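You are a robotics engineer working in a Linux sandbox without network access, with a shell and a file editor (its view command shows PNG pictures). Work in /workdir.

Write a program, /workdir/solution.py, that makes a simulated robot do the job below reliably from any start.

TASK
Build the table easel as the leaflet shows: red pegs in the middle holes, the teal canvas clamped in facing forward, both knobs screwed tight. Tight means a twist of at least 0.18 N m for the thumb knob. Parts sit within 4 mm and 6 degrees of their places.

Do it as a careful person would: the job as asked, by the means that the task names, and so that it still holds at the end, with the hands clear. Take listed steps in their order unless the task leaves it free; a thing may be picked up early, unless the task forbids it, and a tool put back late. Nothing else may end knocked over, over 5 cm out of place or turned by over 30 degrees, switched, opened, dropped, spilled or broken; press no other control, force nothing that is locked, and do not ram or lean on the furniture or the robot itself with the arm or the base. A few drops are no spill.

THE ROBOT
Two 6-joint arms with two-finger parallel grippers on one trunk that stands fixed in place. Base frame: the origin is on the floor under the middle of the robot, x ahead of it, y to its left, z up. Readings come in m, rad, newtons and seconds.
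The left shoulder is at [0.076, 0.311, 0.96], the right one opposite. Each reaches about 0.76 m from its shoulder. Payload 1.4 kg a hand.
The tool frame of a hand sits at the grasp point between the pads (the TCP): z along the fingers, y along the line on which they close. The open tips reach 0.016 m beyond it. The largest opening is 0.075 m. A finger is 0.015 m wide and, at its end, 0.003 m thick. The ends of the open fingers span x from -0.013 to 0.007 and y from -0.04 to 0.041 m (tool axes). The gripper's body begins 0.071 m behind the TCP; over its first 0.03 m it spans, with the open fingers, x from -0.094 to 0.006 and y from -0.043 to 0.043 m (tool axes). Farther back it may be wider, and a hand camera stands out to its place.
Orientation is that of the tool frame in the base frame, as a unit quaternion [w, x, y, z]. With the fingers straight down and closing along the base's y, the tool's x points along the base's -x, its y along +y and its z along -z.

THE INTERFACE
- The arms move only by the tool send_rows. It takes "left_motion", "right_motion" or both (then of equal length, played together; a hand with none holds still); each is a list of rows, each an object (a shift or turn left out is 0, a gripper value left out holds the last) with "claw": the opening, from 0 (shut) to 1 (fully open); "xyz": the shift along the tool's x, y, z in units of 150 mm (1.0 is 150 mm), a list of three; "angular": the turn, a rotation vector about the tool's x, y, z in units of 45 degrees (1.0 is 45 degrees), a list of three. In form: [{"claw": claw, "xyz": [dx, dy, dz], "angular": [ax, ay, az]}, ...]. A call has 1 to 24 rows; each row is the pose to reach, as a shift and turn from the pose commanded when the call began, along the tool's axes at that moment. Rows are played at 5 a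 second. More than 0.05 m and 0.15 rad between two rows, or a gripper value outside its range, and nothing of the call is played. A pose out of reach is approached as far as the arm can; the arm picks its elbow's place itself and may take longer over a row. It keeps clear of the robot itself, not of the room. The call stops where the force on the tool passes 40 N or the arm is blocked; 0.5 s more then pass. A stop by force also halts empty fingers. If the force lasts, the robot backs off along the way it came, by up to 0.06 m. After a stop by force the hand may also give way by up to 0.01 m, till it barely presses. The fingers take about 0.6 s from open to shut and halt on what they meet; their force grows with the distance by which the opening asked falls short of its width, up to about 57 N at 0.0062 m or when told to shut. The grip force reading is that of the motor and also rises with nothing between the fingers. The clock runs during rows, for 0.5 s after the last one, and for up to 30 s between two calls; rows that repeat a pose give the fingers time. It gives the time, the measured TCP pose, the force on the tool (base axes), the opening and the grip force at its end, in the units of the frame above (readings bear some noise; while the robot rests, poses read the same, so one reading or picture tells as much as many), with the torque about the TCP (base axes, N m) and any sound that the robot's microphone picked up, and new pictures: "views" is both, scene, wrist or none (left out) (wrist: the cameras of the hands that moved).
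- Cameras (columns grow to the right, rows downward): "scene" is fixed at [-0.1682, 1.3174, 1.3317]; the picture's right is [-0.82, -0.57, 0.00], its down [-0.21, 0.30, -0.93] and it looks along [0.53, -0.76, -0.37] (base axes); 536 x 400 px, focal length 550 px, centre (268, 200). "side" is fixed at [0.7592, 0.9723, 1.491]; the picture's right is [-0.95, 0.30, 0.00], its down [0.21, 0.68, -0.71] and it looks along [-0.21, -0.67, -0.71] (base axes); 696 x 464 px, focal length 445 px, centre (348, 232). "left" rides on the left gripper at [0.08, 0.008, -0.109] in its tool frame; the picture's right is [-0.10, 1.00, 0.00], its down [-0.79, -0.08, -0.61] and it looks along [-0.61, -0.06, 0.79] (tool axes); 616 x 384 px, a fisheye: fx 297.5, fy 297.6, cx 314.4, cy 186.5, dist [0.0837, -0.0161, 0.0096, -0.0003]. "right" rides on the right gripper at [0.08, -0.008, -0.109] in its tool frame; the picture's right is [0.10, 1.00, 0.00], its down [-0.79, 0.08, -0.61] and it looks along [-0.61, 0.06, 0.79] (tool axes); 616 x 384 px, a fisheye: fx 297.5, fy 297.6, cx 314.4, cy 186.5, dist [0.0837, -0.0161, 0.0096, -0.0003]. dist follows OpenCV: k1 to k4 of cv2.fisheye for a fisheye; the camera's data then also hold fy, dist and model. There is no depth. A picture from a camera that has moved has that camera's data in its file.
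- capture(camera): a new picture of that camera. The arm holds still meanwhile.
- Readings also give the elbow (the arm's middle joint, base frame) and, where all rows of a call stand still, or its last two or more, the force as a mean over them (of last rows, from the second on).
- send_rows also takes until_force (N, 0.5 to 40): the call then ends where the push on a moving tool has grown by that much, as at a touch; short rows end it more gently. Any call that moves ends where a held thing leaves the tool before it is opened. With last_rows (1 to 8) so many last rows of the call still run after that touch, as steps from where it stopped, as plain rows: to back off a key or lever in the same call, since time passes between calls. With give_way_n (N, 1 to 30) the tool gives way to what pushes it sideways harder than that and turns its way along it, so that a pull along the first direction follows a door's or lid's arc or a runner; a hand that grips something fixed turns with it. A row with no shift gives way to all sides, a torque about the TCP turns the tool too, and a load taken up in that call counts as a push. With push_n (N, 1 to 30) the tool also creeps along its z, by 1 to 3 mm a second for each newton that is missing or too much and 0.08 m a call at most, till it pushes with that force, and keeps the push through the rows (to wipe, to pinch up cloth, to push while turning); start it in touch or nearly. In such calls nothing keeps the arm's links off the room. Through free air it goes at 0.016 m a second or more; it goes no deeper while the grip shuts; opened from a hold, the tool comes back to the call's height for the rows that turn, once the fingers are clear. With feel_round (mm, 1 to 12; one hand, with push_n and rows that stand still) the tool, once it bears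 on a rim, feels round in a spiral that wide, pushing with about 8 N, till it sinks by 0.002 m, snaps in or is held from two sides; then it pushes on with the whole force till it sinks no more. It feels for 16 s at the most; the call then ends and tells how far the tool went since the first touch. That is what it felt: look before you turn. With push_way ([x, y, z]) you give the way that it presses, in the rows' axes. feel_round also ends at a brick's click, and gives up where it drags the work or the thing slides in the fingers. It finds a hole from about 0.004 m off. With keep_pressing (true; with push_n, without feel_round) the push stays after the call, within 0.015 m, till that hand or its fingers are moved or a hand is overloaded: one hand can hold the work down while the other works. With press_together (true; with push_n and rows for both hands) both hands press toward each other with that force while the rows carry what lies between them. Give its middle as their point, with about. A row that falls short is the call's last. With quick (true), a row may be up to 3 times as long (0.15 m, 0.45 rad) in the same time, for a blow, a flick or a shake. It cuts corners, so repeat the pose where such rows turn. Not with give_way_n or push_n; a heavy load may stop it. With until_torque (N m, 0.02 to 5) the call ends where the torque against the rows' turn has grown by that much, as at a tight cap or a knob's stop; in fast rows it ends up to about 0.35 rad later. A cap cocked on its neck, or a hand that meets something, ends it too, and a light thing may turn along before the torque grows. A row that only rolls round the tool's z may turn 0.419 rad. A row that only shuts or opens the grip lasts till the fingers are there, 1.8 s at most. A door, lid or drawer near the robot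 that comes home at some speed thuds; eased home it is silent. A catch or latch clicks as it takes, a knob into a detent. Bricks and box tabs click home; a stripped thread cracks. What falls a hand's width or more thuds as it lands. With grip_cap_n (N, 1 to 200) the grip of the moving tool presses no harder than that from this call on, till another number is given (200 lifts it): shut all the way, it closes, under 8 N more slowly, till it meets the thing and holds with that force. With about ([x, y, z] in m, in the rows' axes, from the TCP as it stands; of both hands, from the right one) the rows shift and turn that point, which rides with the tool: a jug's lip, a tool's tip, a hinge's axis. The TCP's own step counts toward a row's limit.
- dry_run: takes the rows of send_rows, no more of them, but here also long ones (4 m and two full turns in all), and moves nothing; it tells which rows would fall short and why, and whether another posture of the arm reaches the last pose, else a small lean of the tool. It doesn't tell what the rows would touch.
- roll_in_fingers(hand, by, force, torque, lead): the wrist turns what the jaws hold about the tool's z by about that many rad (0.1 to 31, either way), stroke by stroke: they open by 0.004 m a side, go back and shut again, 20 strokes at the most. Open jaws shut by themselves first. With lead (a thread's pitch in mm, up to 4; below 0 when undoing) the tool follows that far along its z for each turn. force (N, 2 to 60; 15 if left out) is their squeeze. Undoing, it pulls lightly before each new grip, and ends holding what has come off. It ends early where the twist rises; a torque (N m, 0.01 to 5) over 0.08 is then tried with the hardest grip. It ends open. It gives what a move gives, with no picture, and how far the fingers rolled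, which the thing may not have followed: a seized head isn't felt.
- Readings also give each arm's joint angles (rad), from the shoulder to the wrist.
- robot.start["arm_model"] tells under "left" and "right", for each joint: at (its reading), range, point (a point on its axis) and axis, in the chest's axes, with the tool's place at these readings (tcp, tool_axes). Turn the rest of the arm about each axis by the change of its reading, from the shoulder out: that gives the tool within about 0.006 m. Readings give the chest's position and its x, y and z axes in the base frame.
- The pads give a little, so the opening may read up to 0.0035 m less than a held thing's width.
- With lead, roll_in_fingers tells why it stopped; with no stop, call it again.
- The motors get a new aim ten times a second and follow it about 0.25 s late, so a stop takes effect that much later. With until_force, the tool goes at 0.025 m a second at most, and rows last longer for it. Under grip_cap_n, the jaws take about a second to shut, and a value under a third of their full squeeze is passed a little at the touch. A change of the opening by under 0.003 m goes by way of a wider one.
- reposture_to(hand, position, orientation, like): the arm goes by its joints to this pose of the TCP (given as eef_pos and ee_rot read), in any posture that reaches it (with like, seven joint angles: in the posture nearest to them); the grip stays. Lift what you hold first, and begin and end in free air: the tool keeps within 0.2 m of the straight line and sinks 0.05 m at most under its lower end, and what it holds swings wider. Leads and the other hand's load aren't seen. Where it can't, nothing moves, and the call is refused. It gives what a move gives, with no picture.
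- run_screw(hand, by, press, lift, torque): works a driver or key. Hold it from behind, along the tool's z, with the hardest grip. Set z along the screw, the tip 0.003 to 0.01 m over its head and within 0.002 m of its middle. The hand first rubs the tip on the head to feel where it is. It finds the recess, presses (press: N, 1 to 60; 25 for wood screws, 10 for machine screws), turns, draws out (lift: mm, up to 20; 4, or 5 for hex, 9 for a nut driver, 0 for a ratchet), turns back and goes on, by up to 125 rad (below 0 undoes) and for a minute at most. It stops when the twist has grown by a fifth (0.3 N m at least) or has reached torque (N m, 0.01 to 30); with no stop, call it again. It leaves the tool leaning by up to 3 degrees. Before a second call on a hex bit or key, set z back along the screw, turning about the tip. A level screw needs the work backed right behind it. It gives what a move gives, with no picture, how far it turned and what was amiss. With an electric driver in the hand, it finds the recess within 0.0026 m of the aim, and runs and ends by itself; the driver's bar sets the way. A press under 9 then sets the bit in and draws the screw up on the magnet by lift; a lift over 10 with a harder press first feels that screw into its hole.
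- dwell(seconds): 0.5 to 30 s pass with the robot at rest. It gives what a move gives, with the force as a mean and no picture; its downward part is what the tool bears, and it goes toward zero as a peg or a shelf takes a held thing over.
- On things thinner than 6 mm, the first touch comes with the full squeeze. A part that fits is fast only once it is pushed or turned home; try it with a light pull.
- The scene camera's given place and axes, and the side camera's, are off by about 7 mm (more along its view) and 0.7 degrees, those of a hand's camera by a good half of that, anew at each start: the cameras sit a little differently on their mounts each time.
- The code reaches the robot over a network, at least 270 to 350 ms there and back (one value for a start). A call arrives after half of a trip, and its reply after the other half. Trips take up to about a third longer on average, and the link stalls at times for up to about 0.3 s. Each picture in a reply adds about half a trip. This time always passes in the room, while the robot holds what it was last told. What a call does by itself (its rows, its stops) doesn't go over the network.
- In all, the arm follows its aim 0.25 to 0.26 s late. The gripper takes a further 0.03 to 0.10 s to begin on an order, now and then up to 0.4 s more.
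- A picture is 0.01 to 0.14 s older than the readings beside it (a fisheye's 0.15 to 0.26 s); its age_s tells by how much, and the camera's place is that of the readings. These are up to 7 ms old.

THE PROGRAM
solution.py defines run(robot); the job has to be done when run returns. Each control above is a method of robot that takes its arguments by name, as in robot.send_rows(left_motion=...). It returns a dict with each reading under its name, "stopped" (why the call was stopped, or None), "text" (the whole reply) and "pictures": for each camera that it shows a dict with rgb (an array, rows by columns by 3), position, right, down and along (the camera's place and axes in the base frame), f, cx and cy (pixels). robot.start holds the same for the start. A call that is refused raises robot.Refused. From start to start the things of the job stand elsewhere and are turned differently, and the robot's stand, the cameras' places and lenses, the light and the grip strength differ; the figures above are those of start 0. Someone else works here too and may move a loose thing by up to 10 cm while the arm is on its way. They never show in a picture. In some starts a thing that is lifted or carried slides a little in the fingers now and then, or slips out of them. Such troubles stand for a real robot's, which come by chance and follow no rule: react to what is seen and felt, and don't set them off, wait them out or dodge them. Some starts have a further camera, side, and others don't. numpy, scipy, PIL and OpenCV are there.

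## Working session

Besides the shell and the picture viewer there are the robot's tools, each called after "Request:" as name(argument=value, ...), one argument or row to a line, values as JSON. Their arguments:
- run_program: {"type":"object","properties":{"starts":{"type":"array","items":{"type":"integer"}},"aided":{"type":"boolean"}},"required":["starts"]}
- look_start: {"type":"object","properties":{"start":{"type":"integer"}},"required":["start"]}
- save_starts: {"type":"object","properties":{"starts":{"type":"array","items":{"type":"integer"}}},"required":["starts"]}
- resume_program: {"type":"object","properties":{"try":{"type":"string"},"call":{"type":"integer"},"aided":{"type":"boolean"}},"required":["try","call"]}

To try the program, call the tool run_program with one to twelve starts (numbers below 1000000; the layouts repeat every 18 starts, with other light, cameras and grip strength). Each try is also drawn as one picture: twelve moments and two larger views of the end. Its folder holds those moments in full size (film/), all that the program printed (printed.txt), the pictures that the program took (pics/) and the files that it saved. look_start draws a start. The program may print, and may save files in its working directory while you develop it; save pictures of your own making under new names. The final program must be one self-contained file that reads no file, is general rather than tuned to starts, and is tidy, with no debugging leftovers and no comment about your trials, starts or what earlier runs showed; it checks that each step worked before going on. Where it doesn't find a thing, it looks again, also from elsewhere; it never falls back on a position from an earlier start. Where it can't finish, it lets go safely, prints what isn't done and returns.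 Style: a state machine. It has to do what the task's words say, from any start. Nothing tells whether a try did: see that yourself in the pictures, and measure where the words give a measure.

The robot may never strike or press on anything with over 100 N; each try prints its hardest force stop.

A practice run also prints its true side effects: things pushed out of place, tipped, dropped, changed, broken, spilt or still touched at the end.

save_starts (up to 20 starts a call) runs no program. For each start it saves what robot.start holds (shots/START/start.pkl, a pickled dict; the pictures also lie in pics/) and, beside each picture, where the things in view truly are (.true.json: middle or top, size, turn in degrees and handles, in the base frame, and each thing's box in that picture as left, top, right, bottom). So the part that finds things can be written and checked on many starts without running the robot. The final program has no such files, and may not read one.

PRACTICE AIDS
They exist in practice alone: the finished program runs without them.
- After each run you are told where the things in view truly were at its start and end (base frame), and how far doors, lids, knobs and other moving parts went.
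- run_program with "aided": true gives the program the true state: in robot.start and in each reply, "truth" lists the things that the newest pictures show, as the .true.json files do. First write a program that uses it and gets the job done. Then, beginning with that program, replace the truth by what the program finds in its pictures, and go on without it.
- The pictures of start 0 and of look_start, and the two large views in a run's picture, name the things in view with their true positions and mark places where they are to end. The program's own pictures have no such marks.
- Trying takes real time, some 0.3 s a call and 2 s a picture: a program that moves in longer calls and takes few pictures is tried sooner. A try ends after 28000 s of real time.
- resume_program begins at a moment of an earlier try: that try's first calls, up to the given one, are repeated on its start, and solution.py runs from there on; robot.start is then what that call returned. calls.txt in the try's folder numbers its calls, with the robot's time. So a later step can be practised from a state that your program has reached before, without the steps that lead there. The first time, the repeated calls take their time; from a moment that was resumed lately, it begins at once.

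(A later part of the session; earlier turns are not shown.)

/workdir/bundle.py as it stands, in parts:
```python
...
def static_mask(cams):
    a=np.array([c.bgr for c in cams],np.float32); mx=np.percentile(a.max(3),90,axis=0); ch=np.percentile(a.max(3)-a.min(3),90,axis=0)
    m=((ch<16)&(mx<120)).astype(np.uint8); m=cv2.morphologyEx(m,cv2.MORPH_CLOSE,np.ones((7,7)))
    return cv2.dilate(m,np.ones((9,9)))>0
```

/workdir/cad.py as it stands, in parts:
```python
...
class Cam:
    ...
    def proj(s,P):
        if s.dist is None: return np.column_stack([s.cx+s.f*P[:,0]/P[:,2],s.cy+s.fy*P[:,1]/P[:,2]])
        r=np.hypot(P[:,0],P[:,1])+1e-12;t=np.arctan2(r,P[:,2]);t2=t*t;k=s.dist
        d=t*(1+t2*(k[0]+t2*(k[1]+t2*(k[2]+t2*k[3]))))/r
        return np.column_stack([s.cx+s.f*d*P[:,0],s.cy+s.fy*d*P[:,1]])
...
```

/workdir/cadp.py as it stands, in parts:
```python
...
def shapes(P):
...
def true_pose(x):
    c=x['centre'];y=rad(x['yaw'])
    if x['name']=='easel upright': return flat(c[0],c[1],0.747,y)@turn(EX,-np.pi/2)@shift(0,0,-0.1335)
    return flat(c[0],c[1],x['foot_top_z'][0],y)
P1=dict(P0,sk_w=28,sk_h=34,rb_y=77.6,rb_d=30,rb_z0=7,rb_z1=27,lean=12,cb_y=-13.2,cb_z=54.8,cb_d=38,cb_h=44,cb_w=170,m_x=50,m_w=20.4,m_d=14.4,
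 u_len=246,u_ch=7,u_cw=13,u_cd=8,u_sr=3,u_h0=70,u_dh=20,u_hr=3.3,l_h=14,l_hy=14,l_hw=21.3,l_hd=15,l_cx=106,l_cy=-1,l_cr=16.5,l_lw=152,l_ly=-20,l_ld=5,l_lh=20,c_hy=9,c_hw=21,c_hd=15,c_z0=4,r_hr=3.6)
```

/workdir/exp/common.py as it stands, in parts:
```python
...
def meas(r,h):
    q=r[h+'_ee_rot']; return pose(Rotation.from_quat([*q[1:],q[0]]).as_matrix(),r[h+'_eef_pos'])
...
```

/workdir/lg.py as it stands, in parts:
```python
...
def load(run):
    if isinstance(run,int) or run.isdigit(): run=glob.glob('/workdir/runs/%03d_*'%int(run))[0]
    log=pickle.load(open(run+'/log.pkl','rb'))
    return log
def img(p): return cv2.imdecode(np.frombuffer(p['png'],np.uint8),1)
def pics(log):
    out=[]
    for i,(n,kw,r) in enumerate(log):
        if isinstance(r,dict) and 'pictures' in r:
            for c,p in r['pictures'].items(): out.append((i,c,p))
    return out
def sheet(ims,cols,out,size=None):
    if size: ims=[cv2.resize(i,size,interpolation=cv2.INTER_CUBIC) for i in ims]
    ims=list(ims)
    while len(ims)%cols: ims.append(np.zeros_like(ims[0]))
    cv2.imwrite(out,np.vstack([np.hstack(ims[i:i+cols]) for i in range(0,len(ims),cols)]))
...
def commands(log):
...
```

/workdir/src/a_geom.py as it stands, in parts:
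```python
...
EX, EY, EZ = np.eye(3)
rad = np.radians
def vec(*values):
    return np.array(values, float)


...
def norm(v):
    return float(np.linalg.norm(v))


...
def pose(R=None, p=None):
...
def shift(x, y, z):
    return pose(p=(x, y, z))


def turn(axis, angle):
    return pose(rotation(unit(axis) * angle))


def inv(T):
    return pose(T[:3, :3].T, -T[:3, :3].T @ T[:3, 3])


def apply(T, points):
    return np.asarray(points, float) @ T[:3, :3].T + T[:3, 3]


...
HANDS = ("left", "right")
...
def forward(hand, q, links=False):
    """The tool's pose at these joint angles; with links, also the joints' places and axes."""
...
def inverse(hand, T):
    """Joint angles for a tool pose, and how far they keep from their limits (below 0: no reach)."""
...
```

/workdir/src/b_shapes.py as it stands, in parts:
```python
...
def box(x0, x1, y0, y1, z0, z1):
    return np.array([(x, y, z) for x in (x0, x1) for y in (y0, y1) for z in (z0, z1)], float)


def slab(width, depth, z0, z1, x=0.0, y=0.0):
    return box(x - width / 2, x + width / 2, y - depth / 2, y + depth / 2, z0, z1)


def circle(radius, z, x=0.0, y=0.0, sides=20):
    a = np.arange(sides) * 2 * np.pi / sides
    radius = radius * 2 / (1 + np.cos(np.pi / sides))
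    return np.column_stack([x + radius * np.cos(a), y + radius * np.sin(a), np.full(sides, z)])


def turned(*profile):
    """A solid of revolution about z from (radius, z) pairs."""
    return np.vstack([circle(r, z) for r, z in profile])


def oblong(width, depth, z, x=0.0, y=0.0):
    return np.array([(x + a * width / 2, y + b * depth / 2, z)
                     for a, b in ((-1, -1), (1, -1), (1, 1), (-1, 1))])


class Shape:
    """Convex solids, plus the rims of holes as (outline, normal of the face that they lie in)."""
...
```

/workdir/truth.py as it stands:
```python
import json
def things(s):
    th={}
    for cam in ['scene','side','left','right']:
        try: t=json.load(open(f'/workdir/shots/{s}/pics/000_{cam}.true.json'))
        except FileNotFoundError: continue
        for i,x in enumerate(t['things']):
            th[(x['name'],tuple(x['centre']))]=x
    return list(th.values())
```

View /workdir/tmp/a.png

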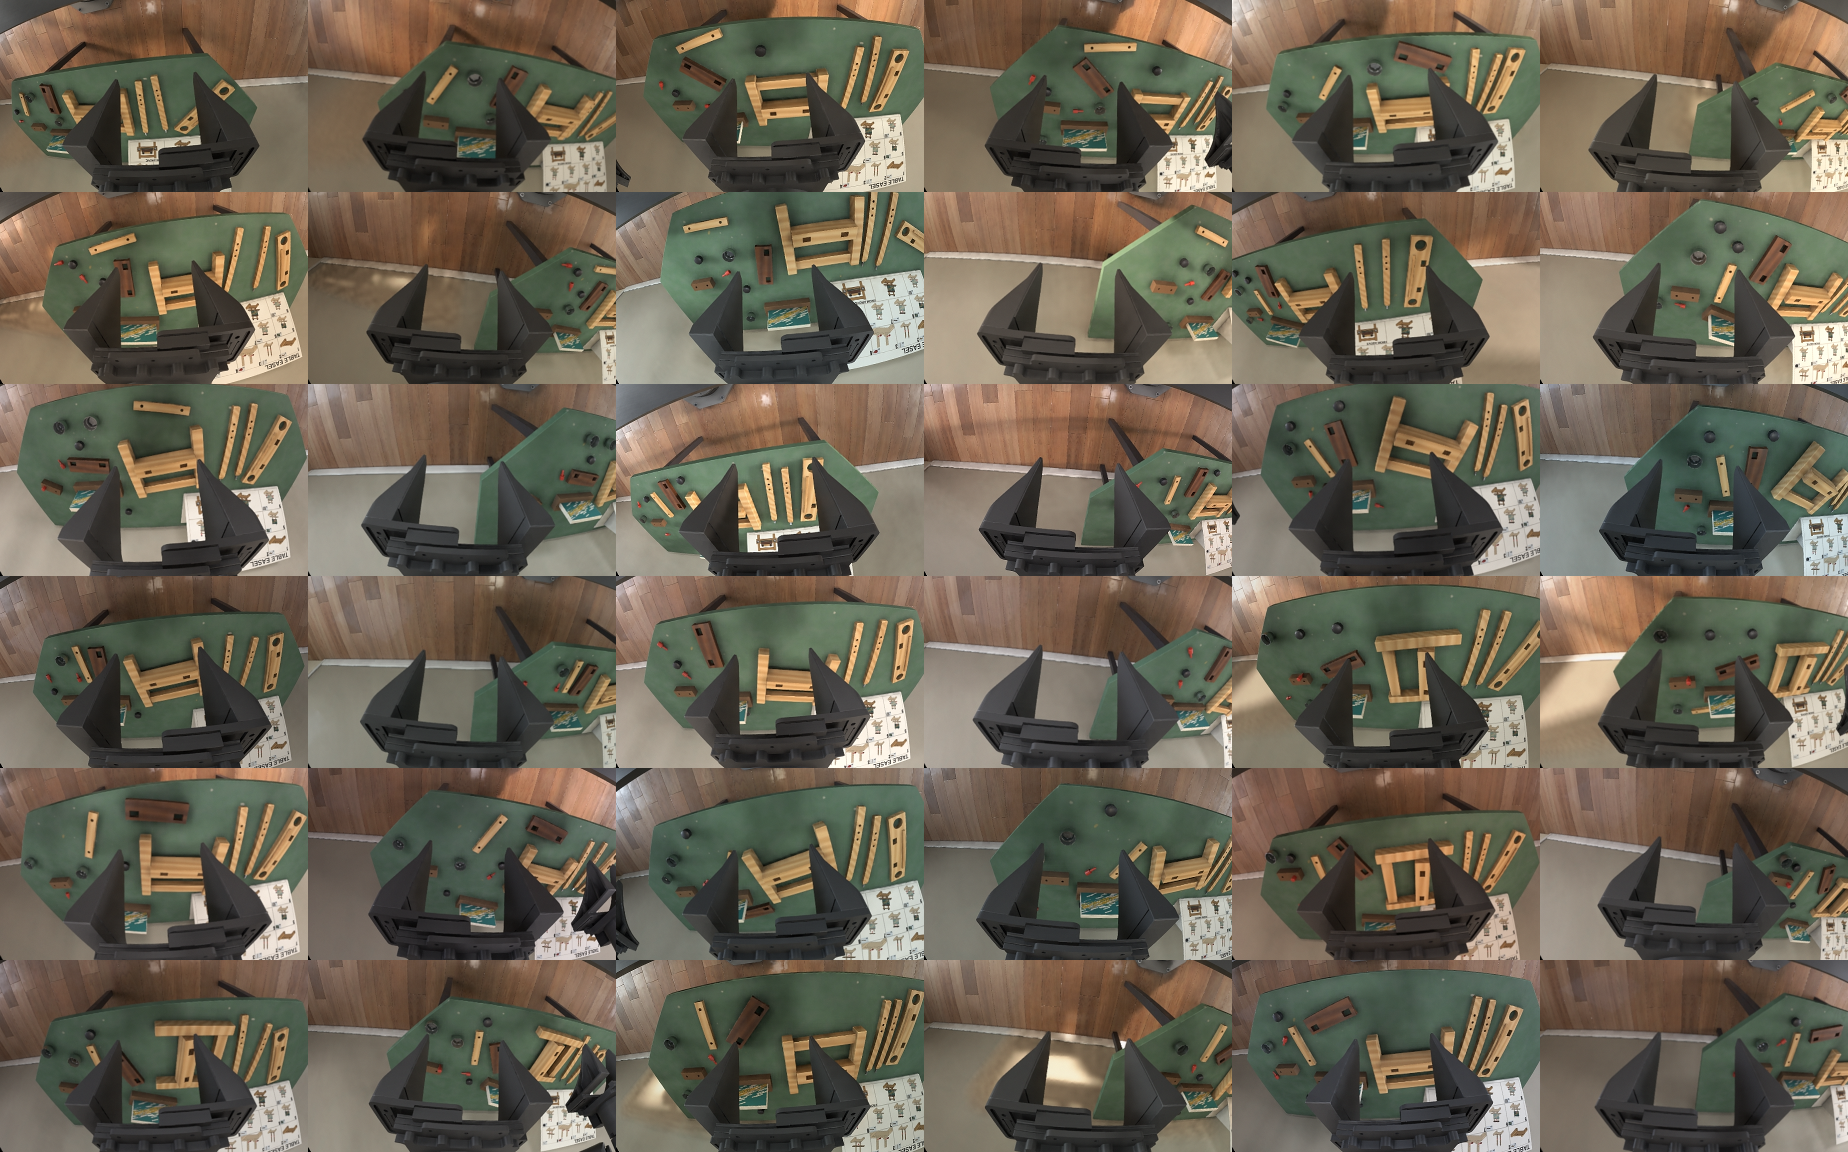

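```bash
cd /workdir
export OMP_NUM_THREADS=1 OPENBLAS_NUM_THREADS=1; python3 - <<'E'
from bundle import *
from cadp import *
log=load('runs/005_start0')
for i,c,p in pics(log)[4:12]:
    C=pose(np.column_stack([p['right'],p['down'],p['along']]),p['position']); M=inv(meas(log[i-1][2],c))@C; print(M[:3,3]*1e3,M[:3,2]*100)
S={k:Shape(*v) for k,v in shapes(P1).items()}
S['stop peg']=Shape([slab(.008,.008,0.004,0.012)]);S['thumb knob']=Shape([turned((.012,0.002),(.012,.019))]);S['palette cup']=Shape([turned((.015,0.002),(.017,.027))])
for run in (0,18,36):
    log=load('runs/005_start%d'%run); D=pickle.load(open(f'tmp/cal_005_start{run}.pkl','rb'))
    for h in HANDS:
        acc={}
        cams=[]
        for d in D:
            if d['h']!=h or d['Q']<0.75: continue
            c=Cam(log[d['i']][2]['pictures'][h]); c.T=d['T']; cams.append(c)
        m=static_mask(cams)
        for c in cams:
            rgb=cv2.GaussianBlur(c.bgr[:,:,::-1].astype(np.float32),(0,0),0.8)+4
            F=np.dstack([np.log(rgb[...,0]/rgb[...,1]),np.log(rgb[...,2]/rgb[...,1]),np.log(rgb.sum(2))])
            tb=(F[...,0]<-0.15)&(F[...,1]<-0.03)&~m
            t=np.median(F[tb],0); acc.setdefault('table raw',[]).append(t[None]); acc.setdefault('table',[]).append(F[tb][::50]-t); acc.setdefault('grip',[]).append(F[m][::50]-t)
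            ids=np.full(m.shape,-1,np.int32); th=[x for x in things(0) if x['name'] in S]
            order=sorted([(norm(apply(true_pose(x),so.middle)-c.T[:3,3]),k,j) for k,x in enumerate(th) for j,so in enumerate(S[x['name']].solids)],reverse=True)
            for _,k,j in order:
                Pc=apply(inv(c.T)@true_pose(th[k]),S[th[k]['name']].solids[j].corners)
                if Pc[:,2].min()<0.02: continue
                cv2.fillConvexPoly(ids,cv2.convexHull(c.proj(Pc).astype(np.int32)),k)
            for k,x in enumerate(th):
                mm=cv2.erode(((ids==k)&~m).astype(np.uint8),np.ones((5,5)))>0
                acc.setdefault(x['name'],[]).append(F[mm][::3]-t)
        print(run,h)
        for k,v in acc.items():
            v=np.vstack(v)
            if len(v): print('   %-14s'%k,' | '.join(' '.join('%5.2f'%a for a in np.percentile(v[:,j],[10,50,90])) for j in range(3)))
E
```

```text
[  78.8    8.6 -109.0] [ -60.8   -6.0   79.2]
[  79.4    8.7 -109.8] [ -60.9   -6.0   79.1]
[  79.8    8.3 -109.5] [ -60.9   -5.8   79.1]
[  80.2    8.9 -109.4] [ -60.8   -6.0   79.2]
[  80.1    9.2 -109.2] [ -60.9   -6.0   79.1]
[  80.3    8.7 -108.8] [ -60.7   -6.1   79.2]
[  80.3    9.1 -108.5] [ -60.6   -6.0   79.3]
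[  80.4    8.4 -109.0] [ -60.8   -6.1   79.1]
0 left
   table raw      -0.19 -0.18 -0.18 | -0.25 -0.24 -0.24 |  5.45  5.50  5.62
   table          -0.02  0.00  0.02 | -0.02  0.00  0.03 | -0.20  0.00  0.13
   grip            0.19  0.22  0.26 |  0.07  0.16  0.21 | -0.89 -0.48  0.02
   easel foot      0.41  0.44  0.48 | -0.26 -0.20 -0.16 |  0.01  0.44  0.62
   easel upright   0.39  0.42  0.46 | -0.24 -0.18 -0.13 | -0.28  0.52  0.65
   stop peg        0.72  0.85  0.99 | -0.01  0.04  0.06 | -0.41 -0.20 -0.06
   palette cup    -0.01  0.15  0.20 | -0.01  0.10  0.17 | -0.72 -0.40 -0.19
   easel ledge     0.38  0.42  0.46 | -0.24 -0.18 -0.12 | -0.18  0.40  0.61
   teal canvas    -0.48  0.11  0.41 | -0.15  0.11  0.16 | -0.24 -0.00  0.54
   canvas clamp    0.38  0.50  0.59 | -0.24 -0.02  0.10 | -1.18 -0.20  0.12
   head rail       0.36  0.40  0.44 | -0.26 -0.14 -0.06 | -0.16  0.45  0.65
   thumb knob      0.10  0.18  0.21 |  0.07  0.15  0.24 | -1.22 -0.99 -0.26
   peg block       0.39  0.43  0.45 | -0.12 -0.10 -0.07 | -0.60 -0.38 -0.03
   canvas block    0.38  0.42  0.44 | -0.12 -0.10 -0.06 | -0.69 -0.46 -0.19
0 right
   table raw      -0.18 -0.18 -0.17 | -0.25 -0.25 -0.24 |  5.36  5.40  5.51
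   table          -0.02 -0.00  0.02 | -0.02 -0.00  0.03 | -0.22 -0.00  0.14
   grip            0.19  0.22  0.25 |  0.07  0.17  0.22 | -0.96 -0.47  0.03
   easel foot      0.40  0.43  0.47 | -0.23 -0.18 -0.14 |  0.15  0.51  0.69
   easel upright   0.38  0.43  0.48 | -0.26 -0.18 -0.11 | -0.28  0.16  0.62
   stop peg        0.97  1.12  1.29 | -0.09  0.02  0.07 | -0.55 -0.23 -0.01
   palette cup     0.03  0.19  0.23 |  0.02  0.15  0.20 | -0.74 -0.34  0.74
   easel ledge     0.39  0.41  0.45 | -0.21 -0.16 -0.11 |  0.09  0.41  0.62
   teal canvas    -0.51  0.12  0.41 | -0.16  0.11  0.16 | -0.26  0.00  0.52
   canvas clamp    0.41  0.49  0.57 | -0.10 -0.00  0.06 | -0.65 -0.17  0.09
   head rail       0.40  0.42  0.46 | -0.22 -0.17 -0.14 |  0.06  0.50  0.62
   thumb knob      0.13  0.21  0.25 |  0.08  0.18  0.23 | -1.21 -0.68 -0.30
   peg block       0.41  0.45  0.48 | -0.12 -0.10 -0.06 | -0.43 -0.16  0.02
   canvas block    0.38  0.42  0.44 | -0.11 -0.09 -0.06 | -0.60 -0.43 -0.12
18 left
   table raw      -0.18 -0.17 -0.17 | -0.21 -0.20 -0.20 |  5.31  5.42  5.47
   table          -0.02  0.00  0.02 | -0.02 -0.00  0.03 | -0.17  0.00  0.12
   grip            0.17  0.21  0.25 |  0.11  0.20  0.25 | -0.83 -0.39  0.13
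   easel foot      0.41  0.45  0.49 | -0.24 -0.19 -0.15 |  0.01  0.44  0.63
   easel upright   0.39  0.43  0.47 | -0.23 -0.17 -0.13 | -0.32  0.49  0.62
   stop peg        0.72  0.88  1.01 |  0.04  0.06  0.10 | -0.49 -0.16 -0.07
   palette cup    -0.01  0.12  0.29 | -0.01  0.06  0.19 | -0.69 -0.37 -0.18
   easel ledge     0.37  0.42  0.47 | -0.21 -0.16 -0.10 | -0.15  0.41  0.60
   teal canvas    -0.50  0.08  0.40 | -0.10  0.14  0.21 | -0.16  0.10  0.61
   canvas clamp    0.39  0.51  0.60 | -0.19 -0.02  0.11 | -1.17 -0.15  0.13
   head rail       0.36  0.40  0.44 | -0.23 -0.13 -0.05 | -0.21  0.51  0.69
   thumb knob      0.09  0.17  0.21 |  0.13  0.18  0.24 | -1.23 -0.97 -0.28
   peg block       0.37  0.42  0.46 | -0.10 -0.06 -0.01 | -0.56 -0.28  0.02
   canvas block    0.37  0.40  0.44 | -0.09 -0.04 -0.01 | -0.59 -0.39 -0.18
18 right
   table raw      -0.17 -0.16 -0.16 | -0.22 -0.21 -0.20 |  5.40  5.47  5.53
   table          -0.02  0.00  0.01 | -0.02  0.00  0.02 | -0.18 -0.00  0.10
   grip            0.18  0.22  0.25 |  0.11  0.21  0.26 | -0.89 -0.38  0.06
   easel foot      0.38  0.44  0.48 | -0.22 -0.16 -0.10 |  0.21  0.53  0.71
   easel upright   0.38  0.43  0.48 | -0.21 -0.14 -0.06 | -0.31  0.12  0.60
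   stop peg        0.91  1.03  1.24 | -0.01  0.06  0.09 | -0.50 -0.26 -0.01
   palette cup     0.04  0.19  0.26 |  0.04  0.13  0.18 | -0.69 -0.27  0.76
   easel ledge     0.38  0.42  0.45 | -0.17 -0.12 -0.07 |  0.14  0.42  0.61
   teal canvas    -0.50  0.11  0.42 | -0.12  0.15  0.20 | -0.15  0.11  0.63
   canvas clamp    0.45  0.52  0.57 | -0.09 -0.02  0.03 | -0.60 -0.18  0.12
   head rail       0.40  0.42  0.46 | -0.21 -0.16 -0.13 |  0.02  0.57  0.68
   thumb knob      0.12  0.21  0.26 |  0.12  0.18  0.25 | -1.14 -0.59 -0.27
   peg block       0.40  0.45  0.48 | -0.11 -0.08 -0.01 | -0.32 -0.08  0.06
   canvas block    0.37  0.41  0.45 | -0.08 -0.03 -0.01 | -0.55 -0.35 -0.07
36 left
   table raw      -0.21 -0.21 -0.20 | -0.20 -0.20 -0.20 |  5.61  5.67  5.72
   table          -0.02 -0.00  0.03 | -0.02  0.00  0.03 | -0.23 -0.00  0.15
   grip            0.16  0.20  0.23 |  0.11  0.19  0.23 | -0.80 -0.38  0.07
   easel foot      0.40  0.43  0.46 | -0.23 -0.19 -0.15 |  0.05  0.44  0.62
   easel upright   0.38  0.42  0.45 | -0.22 -0.16 -0.12 | -0.27  0.51  0.63
   stop peg        0.69  0.87  1.05 |  0.02  0.07  0.09 | -0.34 -0.15 -0.04
   palette cup    -0.01  0.12  0.18 |  0.01  0.13  0.20 | -0.69 -0.40 -0.19
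   easel ledge     0.36  0.40  0.44 | -0.21 -0.15 -0.09 | -0.09  0.44  0.63
   teal canvas    -0.48  0.11  0.39 | -0.10  0.14  0.20 | -0.18  0.10  0.61
   canvas clamp    0.36  0.48  0.56 | -0.15 -0.01  0.12 | -1.03 -0.17  0.13
   head rail       0.36  0.39  0.42 | -0.20 -0.12 -0.04 | -0.14  0.41  0.58
   thumb knob      0.08  0.16  0.19 |  0.13  0.19  0.24 | -1.14 -0.89 -0.35
   peg block       0.36  0.41  0.45 | -0.10 -0.06 -0.02 | -0.52 -0.36 -0.05
   canvas block    0.35  0.39  0.43 | -0.08 -0.04 -0.02 | -0.59 -0.39 -0.17
36 right
   table raw      -0.20 -0.19 -0.18 | -0.22 -0.21 -0.21 |  5.70  5.78  5.85
   table          -0.02 -0.00  0.03 | -0.02  0.00  0.03 | -0.21 -0.00  0.17
   grip            0.16  0.20  0.23 |  0.10  0.19  0.24 | -0.93 -0.46  0.04
   easel foot      0.33  0.39  0.45 | -0.20 -0.15 -0.10 |  0.18  0.51  0.69
   easel upright   0.33  0.40  0.45 | -0.22 -0.14 -0.03 | -0.33  0.10  0.60
   stop peg        0.95  1.04  1.24 | -0.02  0.04  0.08 | -0.57 -0.31 -0.10
   palette cup     0.02  0.16  0.23 |  0.03  0.13  0.17 | -0.70 -0.31  0.55
   easel ledge     0.31  0.38  0.42 | -0.16 -0.11 -0.01 |  0.16  0.43  0.66
   teal canvas    -0.50  0.09  0.39 | -0.15  0.14  0.19 | -0.17  0.08  0.62
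   canvas clamp    0.42  0.48  0.54 | -0.08 -0.01  0.03 | -0.59 -0.11  0.11
   head rail       0.38  0.40  0.43 | -0.21 -0.15 -0.11 | -0.02  0.48  0.63
   thumb knob      0.11  0.20  0.24 |  0.13  0.18  0.23 | -1.17 -0.68 -0.36
   peg block       0.38  0.44  0.46 | -0.11 -0.08 -0.02 | -0.41 -0.15  0.03
   canvas block    0.37  0.39  0.44 | -0.09 -0.04 -0.02 | -0.57 -0.36 -0.08
```

```bash
cd /workdir && export OMP_NUM_THREADS=1 OPENBLAS_NUM_THREADS=1; python3 - <<'E'
from lg import *
for run in (4,5,3):
    log=load(run) if run!=5 else load('runs/005_start0')
    for hh in HANDS:
        X=[];Y=[]
        for i,h,C,r in commands(log):
            if h!=hh or r['stopped']: continue
            M=meas(r,h); q=inverse(h,M)[0]; qc=inverse(h,C)[0]; T,pl,ax=forward(h,q,True)
            F=np.array(r[h+'_contact_force']);Tq=np.array(r[h+'_wrist_torque'])
            tau=np.array([ax[j]@(np.cross(T[:3,3]-pl[j],F)+Tq) for j in range(6)])
            X.append(qc-q);Y.append(tau)
        X=np.array(X);Y=np.array(Y)
        print(run,hh,len(X),' '.join('%.1f(%.2f) r%.2f'%(*np.polyfit(X[:,j],-Y[:,j],1),np.corrcoef(X[:,j],Y[:,j])[0,1]) for j in range(6)))
E
```

```text
4 left 61 16.6(-0.02) r-0.27 -0.4(-0.03) r0.02 55.2(-0.13) r-0.85 -8.9(-0.18) r0.51 5.1(-0.01) r-0.42 1.6(-0.00) r-0.27
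4 right 61 6.4(0.04) r-0.14 28.4(0.04) r-0.65 13.5(-0.03) r-0.30 2.2(-0.00) r-0.21 3.0(0.02) r-0.19 0.5(-0.01) r-0.08
5 left 36 8.5(0.01) r-0.10 -8.3(-0.04) r0.31 49.0(0.05) r-0.65 -25.3(-0.09) r0.48 0.6(-0.04) r-0.03 6.7(-0.01) r-0.44
5 right 35 16.7(-0.05) r-0.16 -4.4(-0.07) r0.17 17.9(-0.01) r-0.39 -16.2(-0.03) r0.39 0.6(-0.02) r-0.03 0.1(0.03) r-0.01
3 left 17 21.2(-0.01) r-0.32 -11.2(-0.15) r0.26 31.7(-0.07) r-0.33 -14.3(-0.04) r0.15 3.7(-0.01) r-0.21 3.0(-0.02) r-0.24
3 right 16 13.1(-0.04) r-0.30 57.6(-0.40) r-0.79 38.7(0.04) r-0.79 -7.0(-0.47) r0.31 0.4(-0.01) r-0.04 1.0(0.00) r-0.11
```

```bash
cd /workdir && export OMP_NUM_THREADS=1 OPENBLAS_NUM_THREADS=1; python3 - <<'E'
from lg import *
D=[]
for run in (4,5,3):
    log=load(run) if run!=5 else load('runs/005_start0')
    d=[]
    for i,h,C,r in commands(log):
        if r['stopped']: continue
        M=meas(r,h); q=inverse(h,M)[0]; qc,m=inverse(h,C); T,pl,ax=forward(h,q,True)
        if m<0.02: continue
        J=np.vstack([np.cross(ax,T[:3,3]-pl).T,ax.T])
        d.append((h,qc-q,J,np.r_[r[h+'_contact_force'],r[h+'_wrist_torque']]))
    for hh in HANDS:
      dd=[x for x in d if x[0]==hh]
      for name,f in (('pos3',lambda J,l:np.linalg.pinv(J[:3].T)),('full',lambda J,l:np.linalg.solve(J@J.T+l*l*np.eye(6),J)[:3])):
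        for l in ((0,) if name=='pos3' else (0,0.02,0.05,0.1)):
            A=np.vstack([f(J,l)*dq for _,dq,J,_ in dd]); y=-np.concatenate([w[:3] for *_,w in dd])
            K=np.linalg.lstsq(A,y,rcond=None)[0]; print(run,hh,name,l,K,'res %.2f of %.2f'%(np.std(y-A@K),np.std(y)))
E
```

```text
4 left pos3 0 [  14.9   28.2  161.8   76.0   45.8  217.3] res 0.65 of 1.16
4 left full 0 [  10.9   16.2   22.2   -2.8  -29.4   20.6] res 0.69 of 1.16
4 left full 0.02 [  11.0   16.4   22.5   -2.6  -29.6   20.8] res 0.69 of 1.16
4 left full 0.05 [  11.3   17.8   24.1   -1.2  -30.7   21.4] res 0.69 of 1.16
4 left full 0.1 [  12.5   22.4   30.4    3.3  -34.7   23.8] res 0.69 of 1.16
4 right pos3 0 [   2.7   26.8   16.7  -14.8   -6.2 -117.9] res 0.65 of 1.01
4 right full 0 [   1.2   23.5   16.9    5.2    1.5  -38.3] res 0.62 of 1.01
4 right full 0.02 [   1.2   23.9   17.0    5.3    1.5  -38.6] res 0.62 of 1.01
4 right full 0.05 [   1.3   25.9   17.6    5.8    1.6  -40.5] res 0.62 of 1.01
4 right full 0.1 [   1.4   32.8   19.6    7.6    1.9  -47.1] res 0.62 of 1.01
5 left pos3 0 [  15.9    5.6   70.9   -6.1    4.5   96.7] res 1.47 of 1.87
5 left full 0 [  11.5   26.6   10.1    6.4  -13.9   -5.6] res 1.34 of 1.87
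5 left full 0.02 [  11.7   27.5   10.8    6.4  -14.0   -5.4] res 1.34 of 1.87
5 left full 0.05 [  12.6   30.2   14.3    6.6  -14.4   -4.7] res 1.34 of 1.87
5 left full 0.1 [  15.6   34.2   26.6    7.1  -16.2   -3.2] res 1.36 of 1.87
5 right pos3 0 [  17.6   20.2   24.8   -0.5   11.4 -160.9] res 1.79 of 2.01
5 right full 0 [  18.6   30.3   -8.0   11.2    2.2   11.2] res 1.62 of 2.01
5 right full 0.02 [  18.8   31.6   -8.1   11.5    2.5   11.4] res 1.64 of 2.01
5 right full 0.05 [  19.7   36.0   -7.4   12.7    3.5   11.5] res 1.66 of 2.01
5 right full 0.1 [  22.7   42.6   -1.0   16.0    4.4   12.1] res 1.68 of 2.01
3 left pos3 0 [  40.7   37.3   83.1   25.5   47.5  220.8] res 2.43 of 2.79
3 left full 0 [  20.5   35.5   -0.5  -26.8  -18.6    8.1] res 1.94 of 2.79
3 left full 0.02 [  20.7   40.0   -3.6  -20.8  -18.7    8.2] res 2.00 of 2.79
3 left full 0.05 [  21.4   48.3   -5.0   -2.9  -19.2    8.6] res 2.19 of 2.79
3 left full 0.1 [  23.2   52.6   13.8   12.9  -19.8    9.5] res 2.36 of 2.79
3 right pos3 0 [   0.8   54.4   22.2  -26.4  -82.8  269.7] res 1.93 of 4.36
3 right full 0 [   6.2   53.4  -10.4    7.5   11.2    5.8] res 1.73 of 4.36
3 right full 0.02 [   6.2   54.5   -8.8    7.6   11.2    5.8] res 1.67 of 4.36
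3 right full 0.05 [   6.3   59.8   -1.1    7.8   11.5    5.9] res 1.49 of 4.36
3 right full 0.1 [   6.8   73.2   20.7    4.9   12.3    6.4] res 1.40 of 4.36
```

```bash
cd /workdir && cat > src/c_parts.py <<'E'
from b_shapes import *

# ---------------------------------------------------------------- the parts, in metres

TABLE_Z = 0.74
LEAN = rad(12)
POST_X = 0.05
POST_LENGTH, STUD_END, MIDDLE_HOLE = 0.246, 0.267, 0.070
MORTISE_DEPTH = 0.030
CUP_X = 0.106

# The top of the foot's cross bar, with z along the uprights and y to the back.
BAR = shift(0, -0.0132, 0.0548) @ turn(EX, -LEAN)
ON_SIDE = turn(EX, np.pi / 2)
BOTH = (-1, 1)

SHAPES = {
    "foot": Shape(
        [slab(0.028, 0.205, 0, 0.034, x=s * 0.099) for s in BOTH]
        + [slab(0.174, 0.030, 0.007, 0.027, y=0.0776), apply(BAR, slab(0.170, 0.038, -0.044, 0))],
        [(apply(BAR, oblong(0.0204, 0.0144, 0, s * POST_X)), BAR[:3, 2]) for s in BOTH]),
    "upright": Shape(
        [slab(0.020, 0.014, 0, 0.239),
         np.vstack([oblong(0.020, 0.014, 0.239), oblong(0.013, 0.008, POST_LENGTH)]),
         turned((0.003, POST_LENGTH), (0.003, STUD_END))],
        [(apply(shift(0, 0, MIDDLE_HOLE + k * 0.02) @ ON_SIDE, circle(0.0033, s * 0.007, sides=12)),
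          -s * EY) for s in BOTH for k in (-1, 0, 1)]),
    "peg": Shape([turned((0.007, 0), (0.007, 0.016)), turned((0.003, -0.02), (0.003, 0))]),
    "ledge": Shape(
        [slab(0.262, 0.058, 0, 0.014), slab(0.152, 0.005, 0.014, 0.020, y=-0.020)],
        [(oblong(0.0213, 0.015, 0.014, s * POST_X, 0.014), EZ) for s in BOTH]
        + [(circle(0.0165, 0.014, s * CUP_X, -0.001, 32), EZ) for s in BOTH]),
    "canvas": Shape([slab(0.152, 0.016, 0, 0.102)]),
    "clamp": Shape(
        [slab(0.140, 0.048, 0.004, 0.017), slab(0.140, 0.005, 0, 0.004, y=-0.0215)],
        [(oblong(0.021, 0.015, 0.017, s * POST_X, 0.009), EZ) for s in BOTH]),
    "rail": Shape([slab(0.140, 0.022, 0, 0.012)],
                  [(circle(0.0036, 0.012, s * POST_X, 0, 12), EZ) for s in BOTH]),
    "knob": Shape([turned((0.014, 0), (0.014, 0.020))]),
    "cup": Shape([turned((0.016, 0), (0.016, 0.014)), turned((0.019, 0.014), (0.019, 0.028))]),
    "peg block": Shape([slab(0.084, 0.032, 0, 0.026)]),
    "canvas block": Shape([slab(0.176, 0.060, 0, 0.026)]),
}

# A finger by its cross-sections: level along the tool's z, thickness, back edge.
FINGER_LEVELS = ((0.0154, 0.0024, -0.0067), (-0.0117, 0.0073, -0.0266),
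                 (-0.0494, 0.023, -0.075), (-0.062, 0.0231, -0.090))
FINGER_FRONT, FULL_OPENING = 0.006, 0.0749


def finger_shape(side):
    a, b, c, d = (np.array([(FINGER_FRONT, 0, z), (FINGER_FRONT, side * thick, z), (back, 0, z),
                            (back, side * 0.002, z)]) for z, thick, back in FINGER_LEVELS)
    return Shape([np.vstack([a, b]), np.vstack([b, c, d])], crease=np.pi)


FINGERS = {side: finger_shape(side) for side in BOTH}
PALM = Shape([box(-0.094, 0.012, -0.048, 0.048, -0.105, -0.058),
              turned((0.032, -0.20), (0.032, -0.105)) + vec(-0.044, 0, 0)])
E
python3 - <<'E'
import sys; sys.path.insert(0,'/workdir/src')
from cad import *
from c_parts import *
log=load(3)
P=[(i,c,p) for i,c,p in pics(log) if i>0 and c in HANDS]
ims=[]
for k in range(15,26):
    ims.append((255*(img(P[k][2])/255.)**0.7).astype(np.uint8))
sheet(ims[:9],3,'tmp/a.png')
E
```

```text
(no output)
```

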